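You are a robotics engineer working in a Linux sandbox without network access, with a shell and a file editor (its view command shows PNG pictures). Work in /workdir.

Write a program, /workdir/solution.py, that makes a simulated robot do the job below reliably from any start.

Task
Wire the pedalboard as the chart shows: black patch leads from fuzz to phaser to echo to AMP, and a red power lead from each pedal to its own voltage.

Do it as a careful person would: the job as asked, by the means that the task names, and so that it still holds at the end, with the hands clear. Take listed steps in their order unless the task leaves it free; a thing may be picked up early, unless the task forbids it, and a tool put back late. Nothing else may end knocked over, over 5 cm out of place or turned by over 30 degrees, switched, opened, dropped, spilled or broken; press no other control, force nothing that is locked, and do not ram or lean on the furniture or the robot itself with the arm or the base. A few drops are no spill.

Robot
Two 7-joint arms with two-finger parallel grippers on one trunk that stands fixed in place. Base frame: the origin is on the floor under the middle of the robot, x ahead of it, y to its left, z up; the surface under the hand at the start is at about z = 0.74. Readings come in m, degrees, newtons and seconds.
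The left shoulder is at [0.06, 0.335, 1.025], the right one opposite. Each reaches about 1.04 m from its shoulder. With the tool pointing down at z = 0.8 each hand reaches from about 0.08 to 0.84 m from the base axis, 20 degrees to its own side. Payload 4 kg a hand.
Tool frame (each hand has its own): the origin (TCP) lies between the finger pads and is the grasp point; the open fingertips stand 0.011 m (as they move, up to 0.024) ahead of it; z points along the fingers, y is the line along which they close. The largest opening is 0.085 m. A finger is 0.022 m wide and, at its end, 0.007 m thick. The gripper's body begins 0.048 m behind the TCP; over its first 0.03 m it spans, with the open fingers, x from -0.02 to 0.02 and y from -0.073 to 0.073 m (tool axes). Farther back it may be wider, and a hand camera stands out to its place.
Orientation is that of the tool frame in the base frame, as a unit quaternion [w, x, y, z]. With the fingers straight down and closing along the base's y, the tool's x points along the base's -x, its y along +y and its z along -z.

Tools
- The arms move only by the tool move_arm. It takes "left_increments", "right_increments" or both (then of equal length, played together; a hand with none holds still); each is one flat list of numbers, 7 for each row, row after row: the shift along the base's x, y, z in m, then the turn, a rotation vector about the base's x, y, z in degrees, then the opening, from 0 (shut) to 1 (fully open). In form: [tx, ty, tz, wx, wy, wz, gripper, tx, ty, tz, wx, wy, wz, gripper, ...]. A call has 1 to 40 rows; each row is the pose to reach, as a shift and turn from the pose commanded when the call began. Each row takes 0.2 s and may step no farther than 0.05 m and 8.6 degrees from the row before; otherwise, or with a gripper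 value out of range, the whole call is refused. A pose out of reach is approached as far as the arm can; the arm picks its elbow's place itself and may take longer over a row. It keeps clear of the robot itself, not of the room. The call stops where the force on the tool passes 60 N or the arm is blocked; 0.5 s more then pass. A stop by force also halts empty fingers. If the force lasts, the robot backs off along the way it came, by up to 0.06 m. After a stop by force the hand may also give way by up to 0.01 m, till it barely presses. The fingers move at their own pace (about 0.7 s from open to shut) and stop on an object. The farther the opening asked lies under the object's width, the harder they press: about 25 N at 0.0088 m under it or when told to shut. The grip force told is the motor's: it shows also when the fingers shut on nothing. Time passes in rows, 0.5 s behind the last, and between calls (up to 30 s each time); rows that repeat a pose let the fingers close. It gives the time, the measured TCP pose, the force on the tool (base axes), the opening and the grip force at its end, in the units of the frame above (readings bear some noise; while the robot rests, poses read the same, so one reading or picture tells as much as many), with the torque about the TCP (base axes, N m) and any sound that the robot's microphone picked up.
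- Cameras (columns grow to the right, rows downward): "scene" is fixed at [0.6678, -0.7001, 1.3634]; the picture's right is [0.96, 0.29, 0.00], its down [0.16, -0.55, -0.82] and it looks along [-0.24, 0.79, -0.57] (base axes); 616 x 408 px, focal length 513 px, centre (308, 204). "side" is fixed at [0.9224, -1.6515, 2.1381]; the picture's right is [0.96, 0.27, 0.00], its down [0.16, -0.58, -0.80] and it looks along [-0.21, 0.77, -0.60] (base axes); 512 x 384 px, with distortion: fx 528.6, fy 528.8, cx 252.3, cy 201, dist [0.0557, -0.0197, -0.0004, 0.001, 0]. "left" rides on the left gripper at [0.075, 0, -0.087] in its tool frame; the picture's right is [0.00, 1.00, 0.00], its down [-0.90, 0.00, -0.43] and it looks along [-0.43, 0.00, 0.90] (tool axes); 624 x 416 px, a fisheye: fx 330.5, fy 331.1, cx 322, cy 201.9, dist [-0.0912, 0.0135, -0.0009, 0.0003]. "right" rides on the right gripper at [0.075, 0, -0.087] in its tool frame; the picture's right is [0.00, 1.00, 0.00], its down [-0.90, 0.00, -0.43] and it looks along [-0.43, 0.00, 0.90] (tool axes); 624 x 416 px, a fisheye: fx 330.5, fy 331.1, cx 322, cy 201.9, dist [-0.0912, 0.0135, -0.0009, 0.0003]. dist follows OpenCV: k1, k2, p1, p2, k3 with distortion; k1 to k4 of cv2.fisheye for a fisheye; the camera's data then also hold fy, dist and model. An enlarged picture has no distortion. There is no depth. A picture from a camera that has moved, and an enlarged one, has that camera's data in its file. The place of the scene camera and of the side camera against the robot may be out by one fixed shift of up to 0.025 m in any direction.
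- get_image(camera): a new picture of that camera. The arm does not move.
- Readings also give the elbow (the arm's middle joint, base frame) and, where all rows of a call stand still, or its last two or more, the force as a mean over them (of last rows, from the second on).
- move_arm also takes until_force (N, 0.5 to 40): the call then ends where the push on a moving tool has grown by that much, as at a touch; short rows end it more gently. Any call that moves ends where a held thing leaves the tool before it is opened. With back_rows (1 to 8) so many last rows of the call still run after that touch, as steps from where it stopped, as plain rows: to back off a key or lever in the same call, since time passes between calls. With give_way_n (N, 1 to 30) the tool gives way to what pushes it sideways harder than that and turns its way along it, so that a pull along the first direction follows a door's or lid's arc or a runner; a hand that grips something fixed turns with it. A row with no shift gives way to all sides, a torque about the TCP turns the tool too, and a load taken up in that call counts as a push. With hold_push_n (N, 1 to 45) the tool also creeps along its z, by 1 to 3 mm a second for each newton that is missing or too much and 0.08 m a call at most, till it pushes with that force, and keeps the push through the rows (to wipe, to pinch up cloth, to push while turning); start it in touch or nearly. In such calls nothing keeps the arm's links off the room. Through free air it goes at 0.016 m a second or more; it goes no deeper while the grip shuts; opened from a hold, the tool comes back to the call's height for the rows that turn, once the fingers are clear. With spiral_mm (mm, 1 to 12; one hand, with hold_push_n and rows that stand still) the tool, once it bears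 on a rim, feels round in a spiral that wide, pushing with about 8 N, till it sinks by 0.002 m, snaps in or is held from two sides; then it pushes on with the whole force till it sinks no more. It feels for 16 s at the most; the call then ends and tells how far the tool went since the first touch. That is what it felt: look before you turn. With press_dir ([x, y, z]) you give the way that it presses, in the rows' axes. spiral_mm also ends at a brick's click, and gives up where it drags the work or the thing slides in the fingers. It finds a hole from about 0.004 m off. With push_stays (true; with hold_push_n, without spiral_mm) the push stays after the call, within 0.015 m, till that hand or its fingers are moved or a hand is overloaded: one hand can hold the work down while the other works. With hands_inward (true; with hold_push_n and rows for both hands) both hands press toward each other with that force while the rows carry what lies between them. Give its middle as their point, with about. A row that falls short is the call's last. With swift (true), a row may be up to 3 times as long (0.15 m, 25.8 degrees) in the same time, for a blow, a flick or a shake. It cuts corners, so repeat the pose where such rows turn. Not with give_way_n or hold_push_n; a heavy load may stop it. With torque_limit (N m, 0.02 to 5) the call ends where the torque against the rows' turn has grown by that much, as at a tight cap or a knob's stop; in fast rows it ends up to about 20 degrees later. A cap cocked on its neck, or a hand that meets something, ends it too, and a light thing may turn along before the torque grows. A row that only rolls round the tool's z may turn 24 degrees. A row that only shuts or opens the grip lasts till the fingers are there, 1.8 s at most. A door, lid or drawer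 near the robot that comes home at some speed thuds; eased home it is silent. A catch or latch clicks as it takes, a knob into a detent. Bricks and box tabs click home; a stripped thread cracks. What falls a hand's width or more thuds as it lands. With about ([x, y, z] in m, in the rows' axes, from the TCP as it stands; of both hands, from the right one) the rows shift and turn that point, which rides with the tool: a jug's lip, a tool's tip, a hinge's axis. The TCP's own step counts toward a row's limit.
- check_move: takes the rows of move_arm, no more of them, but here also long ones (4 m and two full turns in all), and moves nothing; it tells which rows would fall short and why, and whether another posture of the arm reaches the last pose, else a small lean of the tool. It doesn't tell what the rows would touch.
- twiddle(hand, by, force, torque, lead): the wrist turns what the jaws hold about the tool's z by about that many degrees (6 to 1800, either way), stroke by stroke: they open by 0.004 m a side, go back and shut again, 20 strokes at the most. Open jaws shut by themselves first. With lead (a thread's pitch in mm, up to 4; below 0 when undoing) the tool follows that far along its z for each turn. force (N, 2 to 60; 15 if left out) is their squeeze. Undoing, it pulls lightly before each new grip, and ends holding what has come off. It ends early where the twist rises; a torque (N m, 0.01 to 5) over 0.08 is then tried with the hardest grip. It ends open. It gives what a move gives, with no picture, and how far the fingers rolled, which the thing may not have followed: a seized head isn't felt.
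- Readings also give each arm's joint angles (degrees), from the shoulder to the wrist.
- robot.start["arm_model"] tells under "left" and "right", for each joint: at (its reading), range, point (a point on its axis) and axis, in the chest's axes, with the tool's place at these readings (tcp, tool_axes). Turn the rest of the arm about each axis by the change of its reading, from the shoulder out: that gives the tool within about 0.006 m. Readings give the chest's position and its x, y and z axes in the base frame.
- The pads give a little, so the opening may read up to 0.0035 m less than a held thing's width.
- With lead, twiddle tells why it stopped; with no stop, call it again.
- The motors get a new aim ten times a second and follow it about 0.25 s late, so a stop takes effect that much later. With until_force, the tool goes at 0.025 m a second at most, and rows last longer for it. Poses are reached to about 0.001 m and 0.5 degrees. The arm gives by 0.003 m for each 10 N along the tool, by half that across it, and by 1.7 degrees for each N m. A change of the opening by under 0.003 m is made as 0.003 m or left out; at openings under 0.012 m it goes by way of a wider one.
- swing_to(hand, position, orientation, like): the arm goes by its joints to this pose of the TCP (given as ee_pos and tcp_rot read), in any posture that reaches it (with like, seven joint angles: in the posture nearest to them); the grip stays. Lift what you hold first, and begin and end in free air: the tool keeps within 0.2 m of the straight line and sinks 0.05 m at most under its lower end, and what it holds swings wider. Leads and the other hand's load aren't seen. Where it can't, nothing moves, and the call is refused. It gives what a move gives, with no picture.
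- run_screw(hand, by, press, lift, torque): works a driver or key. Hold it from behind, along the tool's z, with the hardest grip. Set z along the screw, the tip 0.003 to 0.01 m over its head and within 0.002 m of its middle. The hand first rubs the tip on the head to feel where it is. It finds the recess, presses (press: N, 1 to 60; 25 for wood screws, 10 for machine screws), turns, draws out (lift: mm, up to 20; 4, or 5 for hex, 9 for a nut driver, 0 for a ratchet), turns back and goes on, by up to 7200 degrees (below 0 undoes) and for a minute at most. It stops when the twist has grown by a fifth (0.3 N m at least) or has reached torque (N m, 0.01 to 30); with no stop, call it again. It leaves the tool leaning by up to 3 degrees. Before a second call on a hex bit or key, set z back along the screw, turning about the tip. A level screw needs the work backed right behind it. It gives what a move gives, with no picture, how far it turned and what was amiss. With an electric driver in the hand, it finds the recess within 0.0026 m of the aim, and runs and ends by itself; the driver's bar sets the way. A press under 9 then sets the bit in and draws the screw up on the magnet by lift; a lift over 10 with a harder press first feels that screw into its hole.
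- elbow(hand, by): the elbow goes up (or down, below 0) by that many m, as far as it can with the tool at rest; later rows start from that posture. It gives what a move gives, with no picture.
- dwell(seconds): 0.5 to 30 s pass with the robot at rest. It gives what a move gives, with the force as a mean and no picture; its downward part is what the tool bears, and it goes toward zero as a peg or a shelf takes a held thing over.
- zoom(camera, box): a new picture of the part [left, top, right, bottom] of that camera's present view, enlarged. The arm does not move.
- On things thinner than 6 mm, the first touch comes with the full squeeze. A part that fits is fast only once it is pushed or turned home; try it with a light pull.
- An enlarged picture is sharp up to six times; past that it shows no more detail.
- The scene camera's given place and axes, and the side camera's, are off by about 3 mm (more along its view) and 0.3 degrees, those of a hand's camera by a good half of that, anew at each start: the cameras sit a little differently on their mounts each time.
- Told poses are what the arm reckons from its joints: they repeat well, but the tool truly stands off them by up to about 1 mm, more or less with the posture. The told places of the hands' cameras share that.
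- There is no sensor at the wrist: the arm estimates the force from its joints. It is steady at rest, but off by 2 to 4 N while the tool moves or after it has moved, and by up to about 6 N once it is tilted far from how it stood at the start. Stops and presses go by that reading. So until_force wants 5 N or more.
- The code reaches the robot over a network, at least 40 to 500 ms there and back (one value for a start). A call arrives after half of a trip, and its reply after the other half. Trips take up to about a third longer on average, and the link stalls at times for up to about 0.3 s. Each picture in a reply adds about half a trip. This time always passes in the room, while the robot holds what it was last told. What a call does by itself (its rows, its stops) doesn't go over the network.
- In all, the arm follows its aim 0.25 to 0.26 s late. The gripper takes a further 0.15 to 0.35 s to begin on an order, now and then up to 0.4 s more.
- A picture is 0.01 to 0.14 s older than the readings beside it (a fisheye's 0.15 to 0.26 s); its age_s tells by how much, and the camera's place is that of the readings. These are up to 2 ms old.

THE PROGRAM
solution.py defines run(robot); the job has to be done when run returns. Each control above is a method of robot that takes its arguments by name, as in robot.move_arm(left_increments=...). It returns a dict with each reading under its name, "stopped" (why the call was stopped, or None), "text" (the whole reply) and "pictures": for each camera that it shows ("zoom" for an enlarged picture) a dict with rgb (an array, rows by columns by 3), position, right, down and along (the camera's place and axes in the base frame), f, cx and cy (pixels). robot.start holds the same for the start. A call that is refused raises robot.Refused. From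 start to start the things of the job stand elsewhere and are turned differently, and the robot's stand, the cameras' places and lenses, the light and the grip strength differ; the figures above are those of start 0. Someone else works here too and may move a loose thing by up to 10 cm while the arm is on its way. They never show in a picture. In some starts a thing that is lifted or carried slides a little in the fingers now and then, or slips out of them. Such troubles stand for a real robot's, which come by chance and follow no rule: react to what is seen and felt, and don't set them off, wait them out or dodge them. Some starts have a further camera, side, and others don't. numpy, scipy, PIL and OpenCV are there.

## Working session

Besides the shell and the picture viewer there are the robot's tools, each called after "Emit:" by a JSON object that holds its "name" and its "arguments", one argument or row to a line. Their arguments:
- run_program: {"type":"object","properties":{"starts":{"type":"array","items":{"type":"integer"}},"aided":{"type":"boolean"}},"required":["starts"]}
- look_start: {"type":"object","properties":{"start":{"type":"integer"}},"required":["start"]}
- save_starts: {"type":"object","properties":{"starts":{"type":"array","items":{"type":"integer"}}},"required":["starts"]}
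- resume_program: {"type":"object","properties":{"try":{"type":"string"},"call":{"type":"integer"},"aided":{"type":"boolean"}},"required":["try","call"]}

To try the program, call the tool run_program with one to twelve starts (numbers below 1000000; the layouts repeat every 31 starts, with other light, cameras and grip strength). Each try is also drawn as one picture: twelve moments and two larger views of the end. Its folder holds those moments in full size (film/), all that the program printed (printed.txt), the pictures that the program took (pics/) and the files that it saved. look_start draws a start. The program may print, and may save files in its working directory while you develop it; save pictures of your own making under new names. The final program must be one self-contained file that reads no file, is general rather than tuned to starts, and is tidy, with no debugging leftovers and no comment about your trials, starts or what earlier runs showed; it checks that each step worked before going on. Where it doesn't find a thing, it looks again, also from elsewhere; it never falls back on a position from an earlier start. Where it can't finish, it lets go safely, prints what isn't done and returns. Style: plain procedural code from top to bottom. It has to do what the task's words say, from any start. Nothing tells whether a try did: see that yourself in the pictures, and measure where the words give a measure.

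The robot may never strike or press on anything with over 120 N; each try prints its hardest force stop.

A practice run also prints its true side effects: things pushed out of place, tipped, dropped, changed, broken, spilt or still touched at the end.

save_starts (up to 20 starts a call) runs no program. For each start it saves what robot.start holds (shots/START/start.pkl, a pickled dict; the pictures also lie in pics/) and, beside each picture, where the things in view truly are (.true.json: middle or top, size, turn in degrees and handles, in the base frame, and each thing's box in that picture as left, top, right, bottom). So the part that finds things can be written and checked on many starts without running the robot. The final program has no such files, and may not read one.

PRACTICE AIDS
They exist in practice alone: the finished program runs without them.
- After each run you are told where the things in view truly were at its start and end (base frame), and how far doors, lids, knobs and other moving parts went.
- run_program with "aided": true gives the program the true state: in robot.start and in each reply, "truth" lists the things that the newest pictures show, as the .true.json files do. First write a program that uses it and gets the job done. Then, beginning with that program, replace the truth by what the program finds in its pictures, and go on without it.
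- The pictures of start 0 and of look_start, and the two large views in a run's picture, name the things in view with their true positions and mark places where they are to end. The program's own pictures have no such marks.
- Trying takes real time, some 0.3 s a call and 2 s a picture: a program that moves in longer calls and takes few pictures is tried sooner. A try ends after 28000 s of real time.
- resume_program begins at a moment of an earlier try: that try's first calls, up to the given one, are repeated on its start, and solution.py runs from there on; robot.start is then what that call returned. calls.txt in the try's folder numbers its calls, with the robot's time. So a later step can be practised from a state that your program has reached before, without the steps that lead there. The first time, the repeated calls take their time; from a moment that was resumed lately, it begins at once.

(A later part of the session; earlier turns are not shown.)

Emit:
{"name": "run_program", "arguments": {
  "starts": [1,5,10,21],
  "aided": true
}}

```text
start 1: the program ran to its end; ended at 1268 s after 725 calls; force stops 0; side effects: none; picture: runs/024_start1/film.png
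truly, at the start (base frame, m): patch lead middle [0.303, 0.052, 0.743]; patch plug middle [0.354, -0.044, 0.746], turned -143.0 degrees; patch plug middle [0.382, -0.023, 0.746], turned -143.0 degrees; patch lead middle [0.377, 0.07, 0.743]; patch plug middle [0.444, -0.016, 0.746], turned -133.0 degrees; patch plug middle [0.467, 0.01, 0.746], turned -133.0 degrees; patch lead middle [0.439, 0.109, 0.743]; patch plug middle [0.504, 0.022, 0.746], turned -134.0 degrees; patch plug middle [0.528, 0.048, 0.746], turned -134.0 degrees; power lead middle [0.552, -0.257, 0.744]; power plug middle [0.485, -0.184, 0.745], turned -149.0 degrees; power plug middle [0.516, -0.166, 0.745], turned -148.0 degrees; power lead middle [0.528, -0.182, 0.743]; power plug middle [0.455, -0.115, 0.745], turned 36.0 degrees; power plug middle [0.483, -0.094, 0.745], turned 36.0 degrees; power lead middle [0.687, -0.107, 0.743]
truly, at the end (base frame, m): patch lead middle [0.718, -0.103, 0.831]; patch plug middle [0.768, -0.102, 0.786], turned 140.0 degrees; patch plug middle [0.675, -0.022, 0.786], turned 140.0 degrees; patch lead middle [0.581, -0.053, 0.767]; patch plug middle [0.717, -0.057, 0.786], turned 139.0 degrees; patch plug middle [0.555, 0.079, 0.786], turned -24.0 degrees; patch lead middle [0.402, 0.067, 0.765]; patch plug middle [0.496, 0.115, 0.786], turned 139.0 degrees; patch plug middle [0.463, 0.156, 0.786], turned -26.0 degrees; power lead middle [0.647, -0.087, 0.773]; power plug middle [0.617, 0.014, 0.786], turned 150.0 degrees; power plug middle [0.737, -0.087, 0.786], turned 139.0 degrees; power lead middle [0.528, -0.023, 0.764]; power plug middle [0.523, 0.093, 0.786], turned 145.0 degrees; power plug middle [0.642, -0.008, 0.786], turned -104.0 degrees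; power lead middle [0.461, 0.046, 0.77]
Not plugged home: PHASER IN
{'SEATED': 11, 'FAILED': 2, 'SHIFT': 8, 'BOOT': 14, 'STUCK': 3, 'SUSPECT': 4, 'UNSURE': 1} cpu 222

start 5: the program ran to its end; ended at 1901 s after 923 calls; force stops 0; side effects: none; picture: runs/024_start5/film.png
truly, at the start (base frame, m): patch lead middle [0.303, 0.006, 0.743]; patch plug middle [0.345, -0.095, 0.746], turned -148.0 degrees; patch plug middle [0.374, -0.076, 0.746], turned 43.0 degrees; patch lead middle [0.391, -0.053, 0.743]; patch plug middle [0.45, -0.146, 0.746], turned -131.0 degrees; patch plug middle [0.473, -0.12, 0.746], turned -132.0 degrees; patch lead middle [0.402, 0.061, 0.743]; patch plug middle [0.473, -0.02, 0.746], turned -129.0 degrees; patch plug middle [0.496, 0.007, 0.746], turned -130.0 degrees; power lead middle [0.582, -0.288, 0.743]; power plug middle [0.496, -0.239, 0.745], turned 50.0 degrees; power plug middle [0.519, -0.213, 0.745], turned 50.0 degrees; power lead middle [0.69, -0.278, 0.754]; power plug middle [0.631, -0.212, 0.745], turned 38.0 degrees; power plug middle [0.657, -0.191, 0.745], turned -142.0 degrees; power lead middle [0.653, -0.197, 0.743]
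truly, at the end (base frame, m): patch lead middle [0.652, -0.215, 0.772]; patch plug middle [0.745, -0.185, 0.786], turned 124.0 degrees; patch plug middle [0.654, -0.103, 0.786], turned -41.0 degrees; patch lead middle [0.451, 0.031, 0.764]; patch plug middle [0.449, 0.083, 0.786], turned -41.0 degrees; patch plug middle [0.488, 0.049, 0.786], turned -37.0 degrees; patch lead middle [0.57, -0.127, 0.766]; patch plug middle [0.695, -0.139, 0.786], turned 136.0 degrees; patch plug middle [0.538, 0.003, 0.786], turned 136.0 degrees; power lead middle [0.533, -0.095, 0.784]; power plug middle [0.506, 0.015, 0.786], turned 158.0 degrees; power plug middle [0.621, -0.088, 0.786], turned 168.0 degrees; power lead middle [0.462, 0.001, 0.776]; power plug middle [0.571, -0.042, 0.786], turned -57.0 degrees; power plug middle [0.418, 0.099, 0.786], turned -41.0 degrees; power lead middle [0.597, -0.13, 0.782]
All six leads are connected.
{'SEATED': 12, 'FAILED': 1, 'SHIFT': 31, 'BOOT': 11, 'PULL': 1, 'STUCK': 1, 'SUSPECT': 2, 'UNSURE': 1} cpu 404

start 10: the program ran to its end; ended at 3164 s after 1426 calls; force stops 0; side effects: none; picture: runs/024_start10/film.png
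truly, at the start (base frame, m): patch lead middle [0.262, -0.151, 0.743]; patch plug middle [0.218, -0.251, 0.746], turned 166.0 degrees; patch plug middle [0.252, -0.259, 0.746], turned 166.0 degrees; patch lead middle [0.325, -0.137, 0.743]; patch plug middle [0.302, -0.244, 0.746], turned 177.0 degrees; patch plug middle [0.337, -0.245, 0.746], turned 177.0 degrees; patch lead middle [0.385, -0.116, 0.743]; patch plug middle [0.368, -0.223, 0.746], turned 180.0 degrees; patch plug middle [0.403, -0.223, 0.746], turned 180.0 degrees; power lead middle [0.254, -0.462, 0.743]; power plug middle [0.215, -0.372, 0.745], turned 13.0 degrees; power plug middle [0.249, -0.364, 0.745], turned 13.0 degrees; power lead middle [0.333, -0.443, 0.743]; power plug middle [0.301, -0.351, 0.745], turned 11.0 degrees; power plug middle [0.335, -0.344, 0.745], turned -169.0 degrees; power lead middle [0.402, -0.498, 0.742]
truly, at the end (base frame, m): patch lead middle [0.26, -0.229, 0.761]; patch plug middle [0.173, -0.227, 0.648], turned 48.0 degrees; patch plug middle [0.432, -0.238, 0.786], turned 91.0 degrees; patch lead middle [0.302, -0.423, 0.756]; patch plug middle [0.416, -0.451, 0.784], turned 89.0 degrees; patch plug middle [0.292, -0.288, 0.747], turned -179.0 degrees; patch lead middle [0.332, -0.136, 0.771]; patch plug middle [0.431, -0.17, 0.786], turned -95.0 degrees; patch plug middle [0.431, -0.118, 0.786], turned -90.0 degrees; power lead middle [0.328, -0.485, 0.753]; power plug middle [0.427, -0.484, 0.786], turned 106.0 degrees; power plug middle [0.299, -0.387, 0.746], turned 26.0 degrees; power lead middle [0.344, -0.188, 0.779]; power plug middle [0.42, -0.084, 0.786], turned 92.0 degrees; power plug middle [0.424, -0.293, 0.786], turned -90.0 degrees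; power lead middle [0.336, -0.284, 0.779]
Not plugged home: SUPPLY 12V, AMP, ECHO IN, ECHO OUT
{'SEATED': 8, 'FAILED': 17, 'SHIFT': 56, 'BOOT': 12, 'PULL': 4, 'STUCK': 3, 'SUSPECT': 6, 'UNSURE': 3} cpu 799

start 21: the program ran to its end; ended at 1388 s after 652 calls; force stops 0; side effects: none; picture: runs/024_start21/film.png
truly, at the start (base frame, m): patch lead middle [0.372, 0.03, 0.743]; patch plug middle [0.44, -0.055, 0.746], turned -132.0 degrees; patch plug middle [0.464, -0.029, 0.746], turned -132.0 degrees; patch lead middle [0.429, 0.096, 0.743]; patch plug middle [0.49, 0.006, 0.746], turned -137.0 degrees; patch plug middle [0.516, 0.03, 0.746], turned -137.0 degrees; patch lead middle [0.501, 0.174, 0.743]; patch plug middle [0.555, 0.08, 0.746], turned -141.0 degrees; patch plug middle [0.582, 0.102, 0.746], turned -141.0 degrees; power lead middle [0.58, -0.181, 0.743]; power plug middle [0.502, -0.12, 0.745], turned 42.0 degrees; power plug middle [0.528, -0.097, 0.745], turned 42.0 degrees; power lead middle [0.757, -0.132, 0.744]; power plug middle [0.688, -0.065, 0.745], turned 42.0 degrees; power plug middle [0.715, -0.041, 0.745], turned 41.0 degrees; power lead middle [0.701, -0.067, 0.742]
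truly, at the end (base frame, m): patch lead middle [0.671, -0.059, 0.767]; patch plug middle [0.791, -0.04, 0.786], turned 133.0 degrees; patch plug middle [0.706, 0.049, 0.786], turned 120.0 degrees; patch lead middle [0.608, 0.027, 0.768]; patch plug middle [0.743, 0.009, 0.786], turned 132.0 degrees; patch plug middle [0.597, 0.162, 0.786], turned -21.0 degrees; patch lead middle [0.454, 0.168, 0.77]; patch plug middle [0.514, 0.249, 0.786], turned 133.0 degrees; patch plug middle [0.55, 0.211, 0.786], turned 108.0 degrees; power lead middle [0.669, -0.027, 0.774]; power plug middle [0.76, -0.023, 0.786], turned 135.0 degrees; power plug middle [0.652, 0.091, 0.786], turned 141.0 degrees; power lead middle [0.525, 0.173, 0.786]; power plug middle [0.484, 0.266, 0.786], turned 135.0 degrees; power plug middle [0.628, 0.116, 0.786], turned 134.0 degrees; power lead middle [0.612, 0.1, 0.777]
Not plugged home: SUPPLY 18V
{'SEATED': 11, 'SHIFT': 11, 'BOOT': 11, 'UNSURE': 1, 'NOTHING': 19} cpu 316
```

```bash
cd /workdir; wc -l src/*.py; cat src/a_base.py
```

```text
  243 src/a_base.py
   77 src/b_board.py
  279 src/c_leads.py
  289 src/d_plan.py
  404 src/e_act.py
 1292 total
"""Wire the pedalboard: three black patch leads, then three red power leads."""
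import itertools

import cv2
import numpy as np
from scipy import ndimage, optimize, spatial
from scipy.spatial.transform import Rotation

UP = np.array([0.0, 0.0, 1.0])
TABLE = 0.74
JACK_Z = TABLE + 0.046
BOX_Z = (TABLE + 0.030, TABLE + 0.070)

# The board's frame: u runs along the sockets from FUZZ IN, v points out of their face.
PEDALS = (0.034, 0.154, 0.434)
SOCKETS = {
    'FUZZ 9V': 0.034, 'FUZZ OUT': 0.068,
    'PHASER IN': 0.120, 'PHASER 18V': 0.154, 'PHASER OUT': 0.188,
    'SUPPLY 9V': 0.243, 'SUPPLY 12V': 0.277, 'SUPPLY 18V': 0.311, 'AMP': 0.345,
    'ECHO IN': 0.400, 'ECHO 12V': 0.434, 'ECHO OUT': 0.468,
}
WIRING = {
    'patch': (('FUZZ OUT', 'PHASER IN'), ('PHASER OUT', 'ECHO IN'), ('ECHO OUT', 'AMP')),
    'power': (('FUZZ 9V', 'SUPPLY 9V'), ('PHASER 18V', 'SUPPLY 18V'), ('ECHO 12V', 'SUPPLY 12V')),
}

# A plug is placed by the middle of its 30 mm barrel; its cable begins TAIL behind that.
PLUGS = {'patch': {'radius': 0.0065, 'tip': 0.045, 'cable': 0.0045},
         'power': {'radius': 0.0055, 'tip': 0.0245, 'cable': 0.0032}}
BARREL, TAIL, CABLE = 0.015, 0.025, 0.30

SHOULDER = {'left': np.array([0.06, 0.335, 1.025]), 'right': np.array([0.06, -0.335, 1.025])}
PARKED = {'left': np.array([0.22, 0.62, 1.14]), 'right': np.array([0.30, -0.68, 1.14])}
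UPPER_ARM, FOREARM, HAND = 0.421, 0.314, 0.3095
CAMERA = np.array([0.075, 0.0, -0.087])
OPENING, FINGERTIP = 0.085, 0.024
HOVER, CARRY, STAND_OFF = 0.065, 0.024, 0.017
SNAG = 11.0
TILTS = [(pitch, 0) for pitch in (0, 15, -15, 30)] + [(0, roll) for roll in (9, -9, 15, -15, 20, -20)]

now = {'snapped': False}
lenses = {}


# ---------------------------------------------------------------- geometry

def heading(angle):
    a = np.radians(angle)
    return np.stack([np.cos(a), np.sin(a), np.zeros_like(a)], -1)


def bearing(d):
    return np.degrees(np.arctan2(d[..., 1], d[..., 0]))


def wrap(angle):
    return (angle + 180.0) % 360.0 - 180.0


def ramp(x, low, high):
    return np.clip((x - low) / (high - low), 0.0, 1.0)


def place(board, u, v, z):
    """Base-frame points for board coordinates; a board is (x, y, yaw)."""
    u, v, z = (np.asarray(a, float)[..., None] for a in (u, v, z))
    return np.array([board[0], board[1], 0.0]) + u * heading(board[2] - 90.0) - v * heading(board[2]) + z * UP


def on_board(board, points):
    d = np.asarray(points) - np.array([board[0], board[1], 0.0])
    return d @ heading(board[2] - 90.0), -d @ heading(board[2])


def attitude(yaw, pitch=0.0, roll=0.0):
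    """Tool axes: fingers down, camera behind the heading, fingertips pitched ahead and rolled about it."""
    return Rotation.from_euler('ZXY', [yaw, roll, -pitch], degrees=True).as_matrix() @ np.diag([-1.0, 1.0, -1.0])


def project(picture, points):
    d = np.asarray(points, float) - np.asarray(picture['position'])
    x, y, z = (d @ np.asarray(picture[axis]) for axis in ('right', 'down', 'along'))
    if picture.get('model') == 'fisheye':
        r = np.hypot(x, y) + 1e-12
        t = np.arctan2(r, z)
        scale = t * np.polyval([*picture['dist'][::-1], 1.0], t * t) / r
    else:
        scale = 1.0 / np.maximum(z, 1e-6)
        if picture.get('dist') is not None:
            k1, k2 = picture['dist'][:2]
            scale = scale * np.polyval([k2, k1, 1.0], np.minimum((x * x + y * y) * scale ** 2, 2.0))
    return np.stack([picture['f'] * x * scale + picture['cx'],
                     picture.get('fy', picture['f']) * y * scale + picture['cy']], -1)


def sample(picture, image, points, outside=0.0):
    """An image's values where a grid of points shows in the picture."""
    pixels = np.float32(np.clip(project(picture, points), -1e4, 1e4))
    return cv2.remap(image, pixels[..., 0], pixels[..., 1], cv2.INTER_LINEAR, borderValue=(outside,) * 4)


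# ---------------------------------------------------------------- moving

def note(reply):
    now.update(reply, snapped=now['snapped'] or 'heard: snap' in reply.get('text', ''))
    return reply


def tool_pose(hand):
    w, x, y, z = now[hand + '_tcp_rot']
    return np.array(now[hand + '_ee_pos']), Rotation.from_quat([x, y, z, w]).as_matrix()


def tool_angles(hand):
    yaw, roll, pitch = Rotation.from_matrix(tool_pose(hand)[1] @ np.diag([-1.0, 1.0, -1.0])).as_euler('ZXY', degrees=True)
    return np.array([yaw, -pitch, roll])


def reach_margin(hand, position, axes):
    """How far (m) the wrist is inside the arm's working range; negative outside it."""
    d = position - HAND * axes[:, 2] - SHOULDER[hand]
    span = np.linalg.norm(d)
    margin = min(0.728 - span, span - 0.248)
    if margin < 0:
        return margin
    lift = UP - d * d[2] / span ** 2
    bend = np.arccos((span ** 2 + FOREARM ** 2 - UPPER_ARM ** 2) / (2 * span * FOREARM))
    forearm = np.cos(bend) * d / span - np.sin(bend) * lift / np.linalg.norm(lift)
    return min(margin, 0.004 * (115.0 - np.degrees(np.arccos(np.clip(forearm @ axes[:, 2], -1, 1)))))


def middle_yaw(hand, position):
    return bearing(position - SHOULDER[hand]) + (20.0 if hand == 'right' else -20.0)


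def wound_yaw(hand, position, yaw):
    """The yaw, counted so that turning to it keeps the last joint away from its stop."""
    middle = middle_yaw(hand, position)
    return middle + wrap(yaw - middle)


def rows_to(hand, poses, gap):
    position, axes = tool_pose(hand)
    rows = []
    for p, angles in poses:
        turn = Rotation.from_matrix(attitude(*angles) @ axes.T).as_rotvec(degrees=True)
        rows += [*(p - position), *turn, min(gap / OPENING, 1.0)]
    return {hand + '_increments': [float(x) for x in rows]}


def route(hand, stops, step, turn):
    """Poses in small steps from where the hand is through the stops, each a position and three angles."""
    position, angles = tool_pose(hand)[0], tool_angles(hand)
    angles[0] = wound_yaw(hand, position, angles[0])
    poses = []
    for goal, goal_angles in stops:
        goal_angles = np.array([wound_yaw(hand, goal, goal_angles[0]), *goal_angles[1:]])
        count = int(max(np.linalg.norm(goal - position) / step, np.linalg.norm(goal_angles - angles) / turn)) + 1
        for t in np.arange(1, count + 1) / count:
            poses.append((position + t * (goal - position), angles + t * (goal_angles - angles)))
        position, angles = goal, goal_angles
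    return poses


def go(robot, hand, stops, gap, step=0.04, turn=8.0, settle=1, **options):
    """Move through the stops; tell whether the hand arrived."""
    poses = route(hand, stops, step, turn)
    poses += poses[-1:] * settle
    for first in range(0, len(poses), 20):
        part = poses[first:first + 20]
        reply = note(robot.move_arm(**rows_to(hand, part, gap), **options))
        if reply['stopped'] or np.linalg.norm(tool_pose(hand)[0] - part[-1][0]) > 0.006:
            log('go failed', hand, part[-1], tool_pose(hand)[0], now[hand + '_joint angles'], brief(reply))  #D
            return False
    return True


def nudge(robot, hand, shift, gap, rows=1, turn=np.zeros(3)):
    """Shift and turn the aim from where it was last commanded, as is needed in contact."""
    flat = [float(x) for k in range(1, rows + 1) for x in (*(shift * k / rows), *(turn * k / rows), gap / OPENING)]
    return note(robot.move_arm(**{hand + '_increments': flat}))


def can_follow(robot, hand, stops):
    poses = route(hand, stops, 0.12, 35.0)[:40]
    reply = robot.check_move(**rows_to(hand, poses, 0.03))
    if 'fall short' in reply['text']: log('check_move', reply['text'][:400])  #D
    return 'fall short' not in reply['text']


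def flip_wrist(robot, hand):
    """Take the wrist's mirrored posture, in which it turns freely both ways from straight ahead."""
    outward = tool_pose(hand)[0] - SHOULDER[hand]
    raised = SHOULDER[hand] + 0.40 * heading(bearing(outward)) + 0.13 * UP
    go(robot, hand, [(raised, (0, 0, 0))], 0.0, settle=0)
    side = np.sign(SHOULDER[hand][1])
    for x, y, swivel in ((0.46, 0.20, -55), (0.50, 0.22, -65), (0.44, 0.14, -45), (0.42, 0.24, -80)):
        pose = dict(hand=hand, position=[x, side * y, 1.15], orientation=[0, 0, 1, 0])
        for postures in (['mirrored'], ['plain', 'mirrored']):
            try:
                for posture in postures:
                    wrist = [-157, -90, -35] if posture == 'mirrored' else [23, 90, 145]
                    note(robot.swing_to(like=[-20, 25, swivel, 70] + wrist, **pose))
            except robot.Refused:
                log('swing refused', hand, x, postures)  #D
                continue
            if now[hand + '_joint angles'][5] < 0:
                return True
    return False


def mount(hand, picture):
    """A hand camera's place and axes in its tool frame."""
    position, axes = tool_pose(hand)
    found = {axis: np.asarray(picture[axis]) @ axes for axis in ('right', 'down', 'along')}
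    return dict(picture, position=(picture['position'] - position) @ axes, fix=np.zeros(3), **found)


def zoom_on(robot, hand, points):
    """An enlarged picture of the part of the hand camera's view that holds the points."""
    position, axes = tool_pose(hand)
    lens = lenses[hand]
    pixels = project(lens, (np.asarray(points) - position) @ axes)
    size = np.array(lens['rgb'].shape[1::-1])
    side = np.clip(np.ptp(pixels, axis=0).max(), 110, size.min())
    corner = np.clip((pixels.min(0) + pixels.max(0) - side) / 2, 0, size - side)
    picture = note(robot.zoom(camera=hand, box=[int(x) for x in (*corner, *(corner + side))]))['pictures']['zoom']
    return keep(dict(picture, position=picture['position'] + axes @ lens['fix']), hand)  #D
    return dict(picture, position=picture['position'] + axes @ lens['fix'])


def true_camera(robot, hand):
    """Correct the camera's place by where it sees the slit between the shut fingers."""
    position, axes = tool_pose(hand)
    z, y = np.mgrid[-0.03:0.03:0.0001, -0.012:0.012:0.0001]
    grid = position + np.dstack([np.full_like(z, 0.011), y, z]) @ axes.T
    picture = zoom_on(robot, hand, grid[::599, ::239].reshape(-1, 3))
    across = ndimage.gaussian_filter1d(sample(picture, np.float32(picture['rgb']).mean(2), grid)[280:440].mean(0), 4)
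    slit = (np.minimum(np.roll(across, 22), np.roll(across, -22)) - across)[70:170]
    if slit.max() > 0.2 * across.max():
        lenses[hand]['fix'][1] -= y[0, 70 + slit.argmax()]
    log('camera', hand, lenses[hand]['fix'], slit.max() / across.max())  #D
```

```bash
cd /workdir; cat src/d_plan.py
```

```text
# ---------------------------------------------------------------- choosing a grip

def beneath(points):
    return points * [1, 1, 0] + (TABLE + 0.005) * UP


def map_room(plan, leads, plugs):
    """Add to the plan how far each place is from the nearest cable or plug."""
    taken = np.uint8(np.maximum(plan['patch'], plan['power']) > 0.45)
    hanging = [lead['path'][k:k + 2] for lead in leads if lead['path'] is not None
               for k in np.flatnonzero(lead['path'][:-1, 2] > TABLE + 0.009)]
    for piece in hanging:
        paint(plan, taken, piece, 9, 0)
    for piece in hanging:
        paint(plan, taken, beneath(piece), 4, 1)
    for plug in plugs:
        shape = PLUGS[plug['kind']]
        paint(plan, taken, beneath(plug_line(plug, -0.010, 0.011)), int(2000 * shape['radius']) - 1, 1)
        paint(plan, taken, beneath(plug_line(plug, BARREL, shape['tip'] - 0.002)), 5, 1)
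    plan['plugs'] = plugs
    plan['room'] = np.float32(ndimage.distance_transform_edt(taken == 0) / 1000)


def map_overhead(plan, leads, sockets):
    """Add to the plan the points that a plug may lie under: cables, seated plugs and the board's front edge."""
    board = plan['frame']
    points = [lead['path'] for lead in leads if lead['path'] is not None]
    points += [place(board, SOCKETS[socket], np.arange(0.0, 0.045, 0.005), JACK_Z) for socket in sockets]
    plan['overhead'] = np.vstack(points + [place(board, np.arange(-0.03, 0.5, 0.005), 0.012, BOX_Z[0])])


def way_out(plan, plug):
    """How far the plug must be drawn back so that it lifts nothing with its front."""
    tip = PLUGS[plug['kind']]['tip']
    behind, across, _ = ((plan['overhead'] - plug['centre']) @ attitude(plug['yaw'])).T
    crossing = (abs(across) < 0.007) & (behind < 0.0) & (-behind < tip + 0.004)
    return np.max(tip + 0.012 + behind[crossing], initial=0.0)


def room_at(plan, points):
    return read(plan, 'room', beneath(points))


def finger_room(plan, position, axes, gap):
    """How far the nearest cable or plug is from the middle of either fingertip."""
    x, y = np.meshgrid(np.linspace(-0.009, 0.009, 5), [-gap / 2 - 0.0035, gap / 2 + 0.0035])
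    return room_at(plan, position + np.c_[x.ravel(), y.ravel(), np.full(10, FINGERTIP)] @ axes.T).min()


def hand_shape(gap):
    """Points on the outside of the gripper and its camera, in the tool frame."""
    z = np.linspace(FINGERTIP, -0.1, 22)
    levels = [-0.1, -0.068, -0.027, -0.013, FINGERTIP]
    x = np.interp(z, levels, [0.042, 0.022, 0.016, 0.012, 0.011])
    y = np.interp(z, levels, [0.045, 0.067, gap / 2 + 0.032, gap / 2 + 0.014, gap / 2 + 0.007])
    camera = [(a, b, c) for a, c in ((0.098, -0.072), (0.075, -0.082), (0.055, -0.09)) for b in (-0.025, 0, 0.025)]
    return np.vstack([np.c_[a * x, b * y, z] for a in (-1, 1) for b in (-1, 0, 1)] + [camera])


def board_room(job, position, axes, gap):
    """How far the hand, coming down from above, stays from the board, its knobs and the seated plugs."""
    solids = [(-0.03, 0.498, -0.12, 0.011, BOX_Z[0]), (-0.016, 0.484, -0.1, 0.0, BOX_Z[1]),
              (-0.005, 0.473, -0.1, -0.02, BOX_Z[1] + 0.017), (-0.1, 0.6, -0.4, -0.11, 1.06)]
    solids += [(SOCKETS[s] - 0.007, SOCKETS[s] + 0.007, 0.0, 0.042, JACK_Z + 0.007) for s in filled(job)]
    points = position + hand_shape(gap) @ axes.T
    u, v = on_board(job['board'], points)
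    u0, u1, v0, v1, top = np.array(solids).T[..., None]
    return np.max([u0 - u, u - u1, v0 - v, v - v1, points[:, 2] - top], axis=0).min()


def filled(job):
    return [socket for kind in PLUGS for sockets in job['seated'][kind] for socket in sockets]


def failures(job, point):
    return sum(np.linalg.norm(point - earlier) < 0.012 for earlier in job['failed'])


def grip_pose(point, angles, gap, ahead, floor):
    """Where the TCP stands to take a thing lying along the yaw, with the fingertips that far above the table."""
    axes = attitude(*angles)
    lowest = min((axes @ (x, y, FINGERTIP))[2] for x in (-0.011, 0.011) for y in (-gap / 2 - 0.007, gap / 2 + 0.007))
    upward = -attitude(angles[0], 0.0, angles[2])[:, 2]
    position = point + ahead * heading(angles[0])
    return position + upward * (TABLE + floor - lowest - position[2]) / upward[2]


def holding(held, centre, angles):
    """The stop at which a point held in the tool frame comes to a place."""
    return centre - attitude(*angles) @ held, tuple(angles)


def worst_reach(hand, stops):
    """The smallest reach margin along a way, also counting the room left in the wrist's last joint."""
    margin = np.inf
    for (start, first), (end, last) in zip(stops, stops[1:]):
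        first, last = (np.array([wound_yaw(hand, p, a[0]), *a[1:]]) for p, a in ((start, first), (end, last)))
        for t in np.linspace(0, 1, 2 + int(np.linalg.norm(end - start) / 0.05)):
            position, angles = start + t * (end - start), first + t * (last - first)
            twist = abs(angles[0] - middle_yaw(hand, position))
            margin = min(margin, reach_margin(hand, position, attitude(*angles)), 0.002 * (172.0 - twist))
            if margin < 0:
                return margin
    return margin


def socket_stop(board, grip, depth, rise=0.0):
    """The stop at which the held plug's tip is that deep in its socket."""
    centre = place(board, SOCKETS[grip['socket']], PLUGS[grip['kind']]['tip'] - depth, JACK_Z + rise)
    return holding(grip['held'], centre, (board[2], grip['angles'][1], grip['lean']))


def take_grip(grip, point, yaw):
    """The grip, set on a point of a lead that runs along the yaw."""
    angles = (yaw, *grip['angles'][1:])
    position = grip_pose(point, angles, grip['gap'], grip['ahead'], grip['floor'])
    return dict(grip, angles=angles, position=position, held=(point - position) @ attitude(*angles))


def grip_stops(grip):
    return [(grip['position'] + HOVER * UP, grip['angles']), (grip['position'], grip['angles'])]


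def carry_stops(board, grip):
    """From the table to just before the socket: drawn clear, lifted, across and down."""
    clear = grip['position'] - grip['retreat'] * heading(grip['angles'][0])
    return [(clear + 0.002 * UP, grip['angles']), (clear + (JACK_Z + CARRY - TABLE - 0.006) * UP, grip['angles']),
            socket_stop(board, grip, -STAND_OFF, CARRY), socket_stop(board, grip, -STAND_OFF)]


def fit_fingers(job, plan, grip, point, yaw, least_room):
    """The grip set on the point with the opening that has most room, and a cost for its tightness; or None."""
    options = []
    for play, tightness in ((0.011, 0.0), (0.0075, 1.0), (0.005, 2.5)):
        fitted = take_grip(dict(grip, gap=grip['width'] + play), point, yaw)
        axes = attitude(*fitted['angles'])
        room = finger_room(plan, fitted['position'], axes, fitted['gap'])
        if room >= least_room and board_room(job, fitted['position'], axes, fitted['gap']) > 0.003:
            options.append(dict(fitted, cost=tightness + 2 * ramp(room, 0.007, 0.004) + 12 * ramp(room, 0.004, 0.0)))
            if room > 0.0055:
                break
    return min(options, key=lambda option: option['cost'], default=None)


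def plugging_grips(job, plan, plug, socket):
    """The ways to take a plug so that it can go straight into the socket, each with a cost."""
    shape, board, grips = PLUGS[plug['kind']], job['board'], []
    common = {'kind': plug['kind'], 'plug': plug, 'socket': socket, 'width': 2 * shape['radius'], 'floor': 0.0007,
              'rest': 0.0, 'turn': 0, 'retreat': way_out(plan, plug)}
    for pitch, roll, back in itertools.product((8, 15, 0, 22, 29, -6), (0, -5, 5), (0.0, 0.005)):
        front = FINGERTIP * np.sin(np.radians(pitch)) + 0.011 * np.cos(np.radians(pitch))
        grip = dict(common, angles=(0, pitch, roll), ahead=BARREL - 0.004 - front - back)
        grip = fit_fingers(job, plan, grip, plug['centre'], plug['yaw'], 0.0042)
        if not grip or board_room(job, carry_stops(board, dict(grip, lean=0))[0][0], attitude(*grip['angles']), grip['gap']) < 0.002:
            continue
        cost = grip['cost'] + 0.06 * abs(pitch - 10) + 0.3 * abs(roll) + 150 * back + 40 * grip['retreat']
        for hand in SHOULDER:
            for lean in (0, -12, 12):
                option = dict(grip, hand=hand, lean=lean)
                home = socket_stop(board, option, shape['tip'] - BARREL + 0.008)
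                margin = worst_reach(hand, grip_stops(option) + carry_stops(board, option) + [home])
                if margin > 0.004:
                    extra = 0.1 * abs(lean) + 2.5 * ramp(margin, 0.035, 0.004) + (1.5 if hand == 'left' else 0)
                    grips.append(dict(option, cost=cost + extra))
                if margin > 0.03:
                    break
    return grips


def turning(path):
    return wrap(np.diff(bearing(np.diff(path, axis=0)))).sum()


def clear_of(board, connections, points):
    """How far points are from where these leads will hang, or from where their plugs will bar the hand."""
    x, spots = np.linspace(-1, 1, 41), [(-1.0, -1.0)]
    for sockets in connections:
        low, high = min(SOCKETS[s] for s in sockets), max(SOCKETS[s] for s in sockets)
        sag = min(np.sqrt(0.136 ** 2 - (high - low) ** 2 / 4), 0.11) if high > low else 0.0
        for share in (1.0, 0.7, 0.4) if high - low < 0.14 else (1.0,):
            spots += zip((low + high + x * (high - low)) / 2, 0.045 + share * sag * (1 - x * x) ** 0.7)
        spots += itertools.product((low, high), (0.02, 0.04, 0.062))
    return spatial.cKDTree(spots).query(np.stack(on_board(board, points), -1))[0]


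def made(job):
    return [sockets for kind in PLUGS for sockets in job['seated'][kind] if sockets]


def mate_risk(job, lead, end, socket):
    """How likely plugging one end of a loose lead into the socket leaves the other end badly placed."""
    board, plug, mate = job['board'], lead['ends'][end], lead['ends'][1 - end]
    if mate is None:
        return 6.0
    curl = ramp(abs(turning(lead['path'] if end else lead['path'][::-1]) + wrap(board[2] - plug['yaw'])), 130, 270)
    pull = place(board, SOCKETS[socket], 0.07, TABLE) - mate['centre'] + 0.055 * heading(mate['yaw'])
    span = np.linalg.norm(pull)
    landing = mate['centre'] + (0.075 * curl - 0.015) * heading(board[2]) + pull * max(0.0, 1 - 0.2 / span)
    near_board = ramp(on_board(board, landing)[1], 0.07, 0.035)
    near_edge = ramp(within(job['table'], landing), 0.03, -0.01)
    covered = ramp(clear_of(board, made(job) + [[socket]], landing), 0.035, 0.015)
    return 1.5 * curl + 25 * max(0.0, span - 0.17) + 6 * near_board + 2 * near_edge + 3 * covered


def lead_points(lead, end):
    """Places to take hold of a lead near one end: point, yaw toward that end, way on to the barrel, thickness."""
    plug, points = lead['ends'][end], []
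    kind = next(e for e in lead['ends'] if e)['kind']
    if plug:
        spots = [(-0.004, 2 * PLUGS[kind]['radius']), (-0.012, 2 * PLUGS[kind]['radius'])] + [(0.03, 0.0063)] * (kind == 'patch')
        points = [(plug['centre'] + s * heading(plug['yaw']), plug['yaw'], -s, width) for s, width in spots]
    path = lead['path'] if end == 0 else lead['path'][::-1]
    for k in range(3, len(path) - 3, 2):
        rest = TAIL + 0.005 * k
        if path[k, 2] < TABLE + 0.006 and abs(turning(path[k - 3:k + 4])) < 50 and rest < 0.24:
            points.append((path[k] * [1, 1, 0] + (TABLE + 0.002) * UP, bearing(path[k - 2] - path[k + 2]), rest, PLUGS[kind]['cable']))
    return points


def shifting_grips(job, plan, lead, end, leads):
    """The ways to take hold of a lead so as to lay one of its plugs somewhere better, each with a cost."""
    others = np.vstack([np.zeros((1, 3))] + [other['path'] for other in leads if other is not lead and other['path'] is not None])
    plug, grips = lead['ends'][end], []
    common = {'lead': lead, 'end': end, 'retreat': way_out(plan, plug) if plug else 0.0}
    for point, yaw, rest, width in lead_points(lead, end):
        thick = width > 0.01
        if within(job['table'], point) < 0.006:
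            continue
        crowding = 0.0 if thick else 6 * ramp(np.linalg.norm((others - point)[:, :2], axis=1).min(), 0.012, 0.006)
        for turn, (pitch, roll) in itertools.product((0, 180), TILTS):
            grip = dict(common, angles=(0, pitch, roll), ahead=-FINGERTIP * np.sin(np.radians(pitch)), width=width, rest=rest, yaw=yaw,
                        point=point, turn=turn, floor=0.0005 if thick and not roll else -0.0007, plug=plug if rest < TAIL else None)
            grip = fit_fingers(job, plan, grip, point, yaw + turn, 0.0) if thick or not roll else None
            for hand in SHOULDER if grip else ():
                margin = worst_reach(hand, grip_stops(grip))
                cost = grip['cost'] + crowding + 30 * abs(rest) + 0.03 * abs(pitch) + 0.08 * abs(roll) + 0.002 * turn
                cost += 2.5 * failures(job, point) + 1.5 * ramp(margin, 0.03, 0.004) + (0.7 if hand == 'left' else 0)
                if margin > 0.004:
                    grips.append(dict(grip, hand=hand, cost=cost))
    return grips


def lay_choices(board, grip):
    """Places for the gripped point, with the yaws that its plug gets there: turned by the hand, or trailing."""
    turns = np.arange(-120, 121, 20) if grip['plug'] else [0]
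    u, v, turn = (g.ravel() for g in np.meshgrid(np.arange(0.04, 0.55, 0.012), np.arange(0.062, 0.28, 0.012), turns))
    points = place(board, u, v, grip['point'][2])
    if grip['plug']:
        return points, grip['yaw'] + turn
    lead, end = grip['lead'], grip['end']
    back = (lead['ends'][end]['centre'] if lead['ends'][end] else lead['path'][-end]) - points
    taut = np.linalg.norm(back[:, :2], axis=1) > grip['rest'] + 0.015
    taut &= abs(wrap(bearing(back) - grip['yaw'])) < 120
    return points[taut], bearing(back[taut])


def lay_stops(job, plan, grip, connections):
    """The stops that lay the gripped plug on a free part of the table, clear of the connections, and their cost."""
    board, mate = job['board'], grip['lead']['ends'][1 - grip['end']]
    points, yaws = lay_choices(board, grip)
    centres, turn, shift = points + grip['rest'] * heading(yaws), wrap(yaws - grip['yaw']), points - grip['point']
    along, across = (g.reshape(-1, 1, 1) for g in np.meshgrid((-0.025, -0.012, 0.0, 0.012, 0.025), (-0.012, 0.0, 0.012)))
    bed = centres + along * heading(yaws) + across * heading(yaws + 90.0)
    distance = np.linalg.norm(shift, axis=1)
    cost = 8 * ramp(room_at(plan, bed).min(0), 0.016, 0.0) + 3 * ramp(room_at(plan, points), 0.012, 0.0)
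    cost += 8 * ramp(within(job['table'], bed).min(0), 0.035, 0.0) + 8 * ramp(within(job['table'], points), 0.025, 0.0)
    cost += 8 * ramp(on_board(board, bed)[1].min(0), 0.075, 0.02) + 4 * ramp(on_board(board, bed)[0].max(0), 0.51, 0.53)
    cost += 12 * ramp(clear_of(board, connections, centres), 0.04, 0.02)
    cost += 12 * distance + 0.012 * abs(turn) + 6 * ramp(distance, 0.05, 0.02) + 2 * ramp(abs(wrap(yaws - board[2])), 120, 180)
    wrists = centres - 0.08 * heading(yaws) - SHOULDER['right']
    cost += 4 * ramp(abs(np.linalg.norm(wrists[:, :2], axis=1) - 0.48), 0.19, 0.25)
    for other in plan['plugs']:
        if other is not grip['lead']['ends'][grip['end']]:
            offset = other['centre'] - grip['point']
            nearest = np.clip(shift @ offset / (distance ** 2 + 1e-9), 0, 1)[:, None] * shift
            cost += 3 * ramp(np.linalg.norm(offset - nearest, axis=1), 0.025, 0.012)
    if mate:
        span = np.linalg.norm(points - 0.03 * heading(yaws) - mate['centre'] + 0.05 * heading(mate['yaw']), axis=1)
        cost += (300 if 'socket' in mate else 40) * np.maximum(span - (CABLE - 0.05 - max(grip['rest'], 0.0)), 0)
    clear = grip['position'] - grip['retreat'] * heading(grip['yaw']) + 0.003 * UP
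    lift = (0.055 if grip['plug'] else 0.02 if grip['lead']['ends'][grip['end']] else 0.04 + 0.5 * grip['rest']) * UP
    for i in np.argsort(cost)[:300]:
        angles = (grip['angles'][0] + turn[i], grip['angles'][1], 0.0)
        goal = holding(grip['held'], points[i] + 0.002 * UP, angles)[0]
        stops = [(clear, grip['angles']), (clear + lift, grip['angles']), (goal + lift, angles), (goal, angles)]
        if min(board_room(job, p, attitude(*a), grip['gap']) for p, a in stops) > 0.002 and worst_reach(grip['hand'], stops) > 0.006:
            return dict(grip, stops=stops, bed=centres[i], bed_yaw=yaws[i], cost=grip['cost'] + cost[i])
    return None
```

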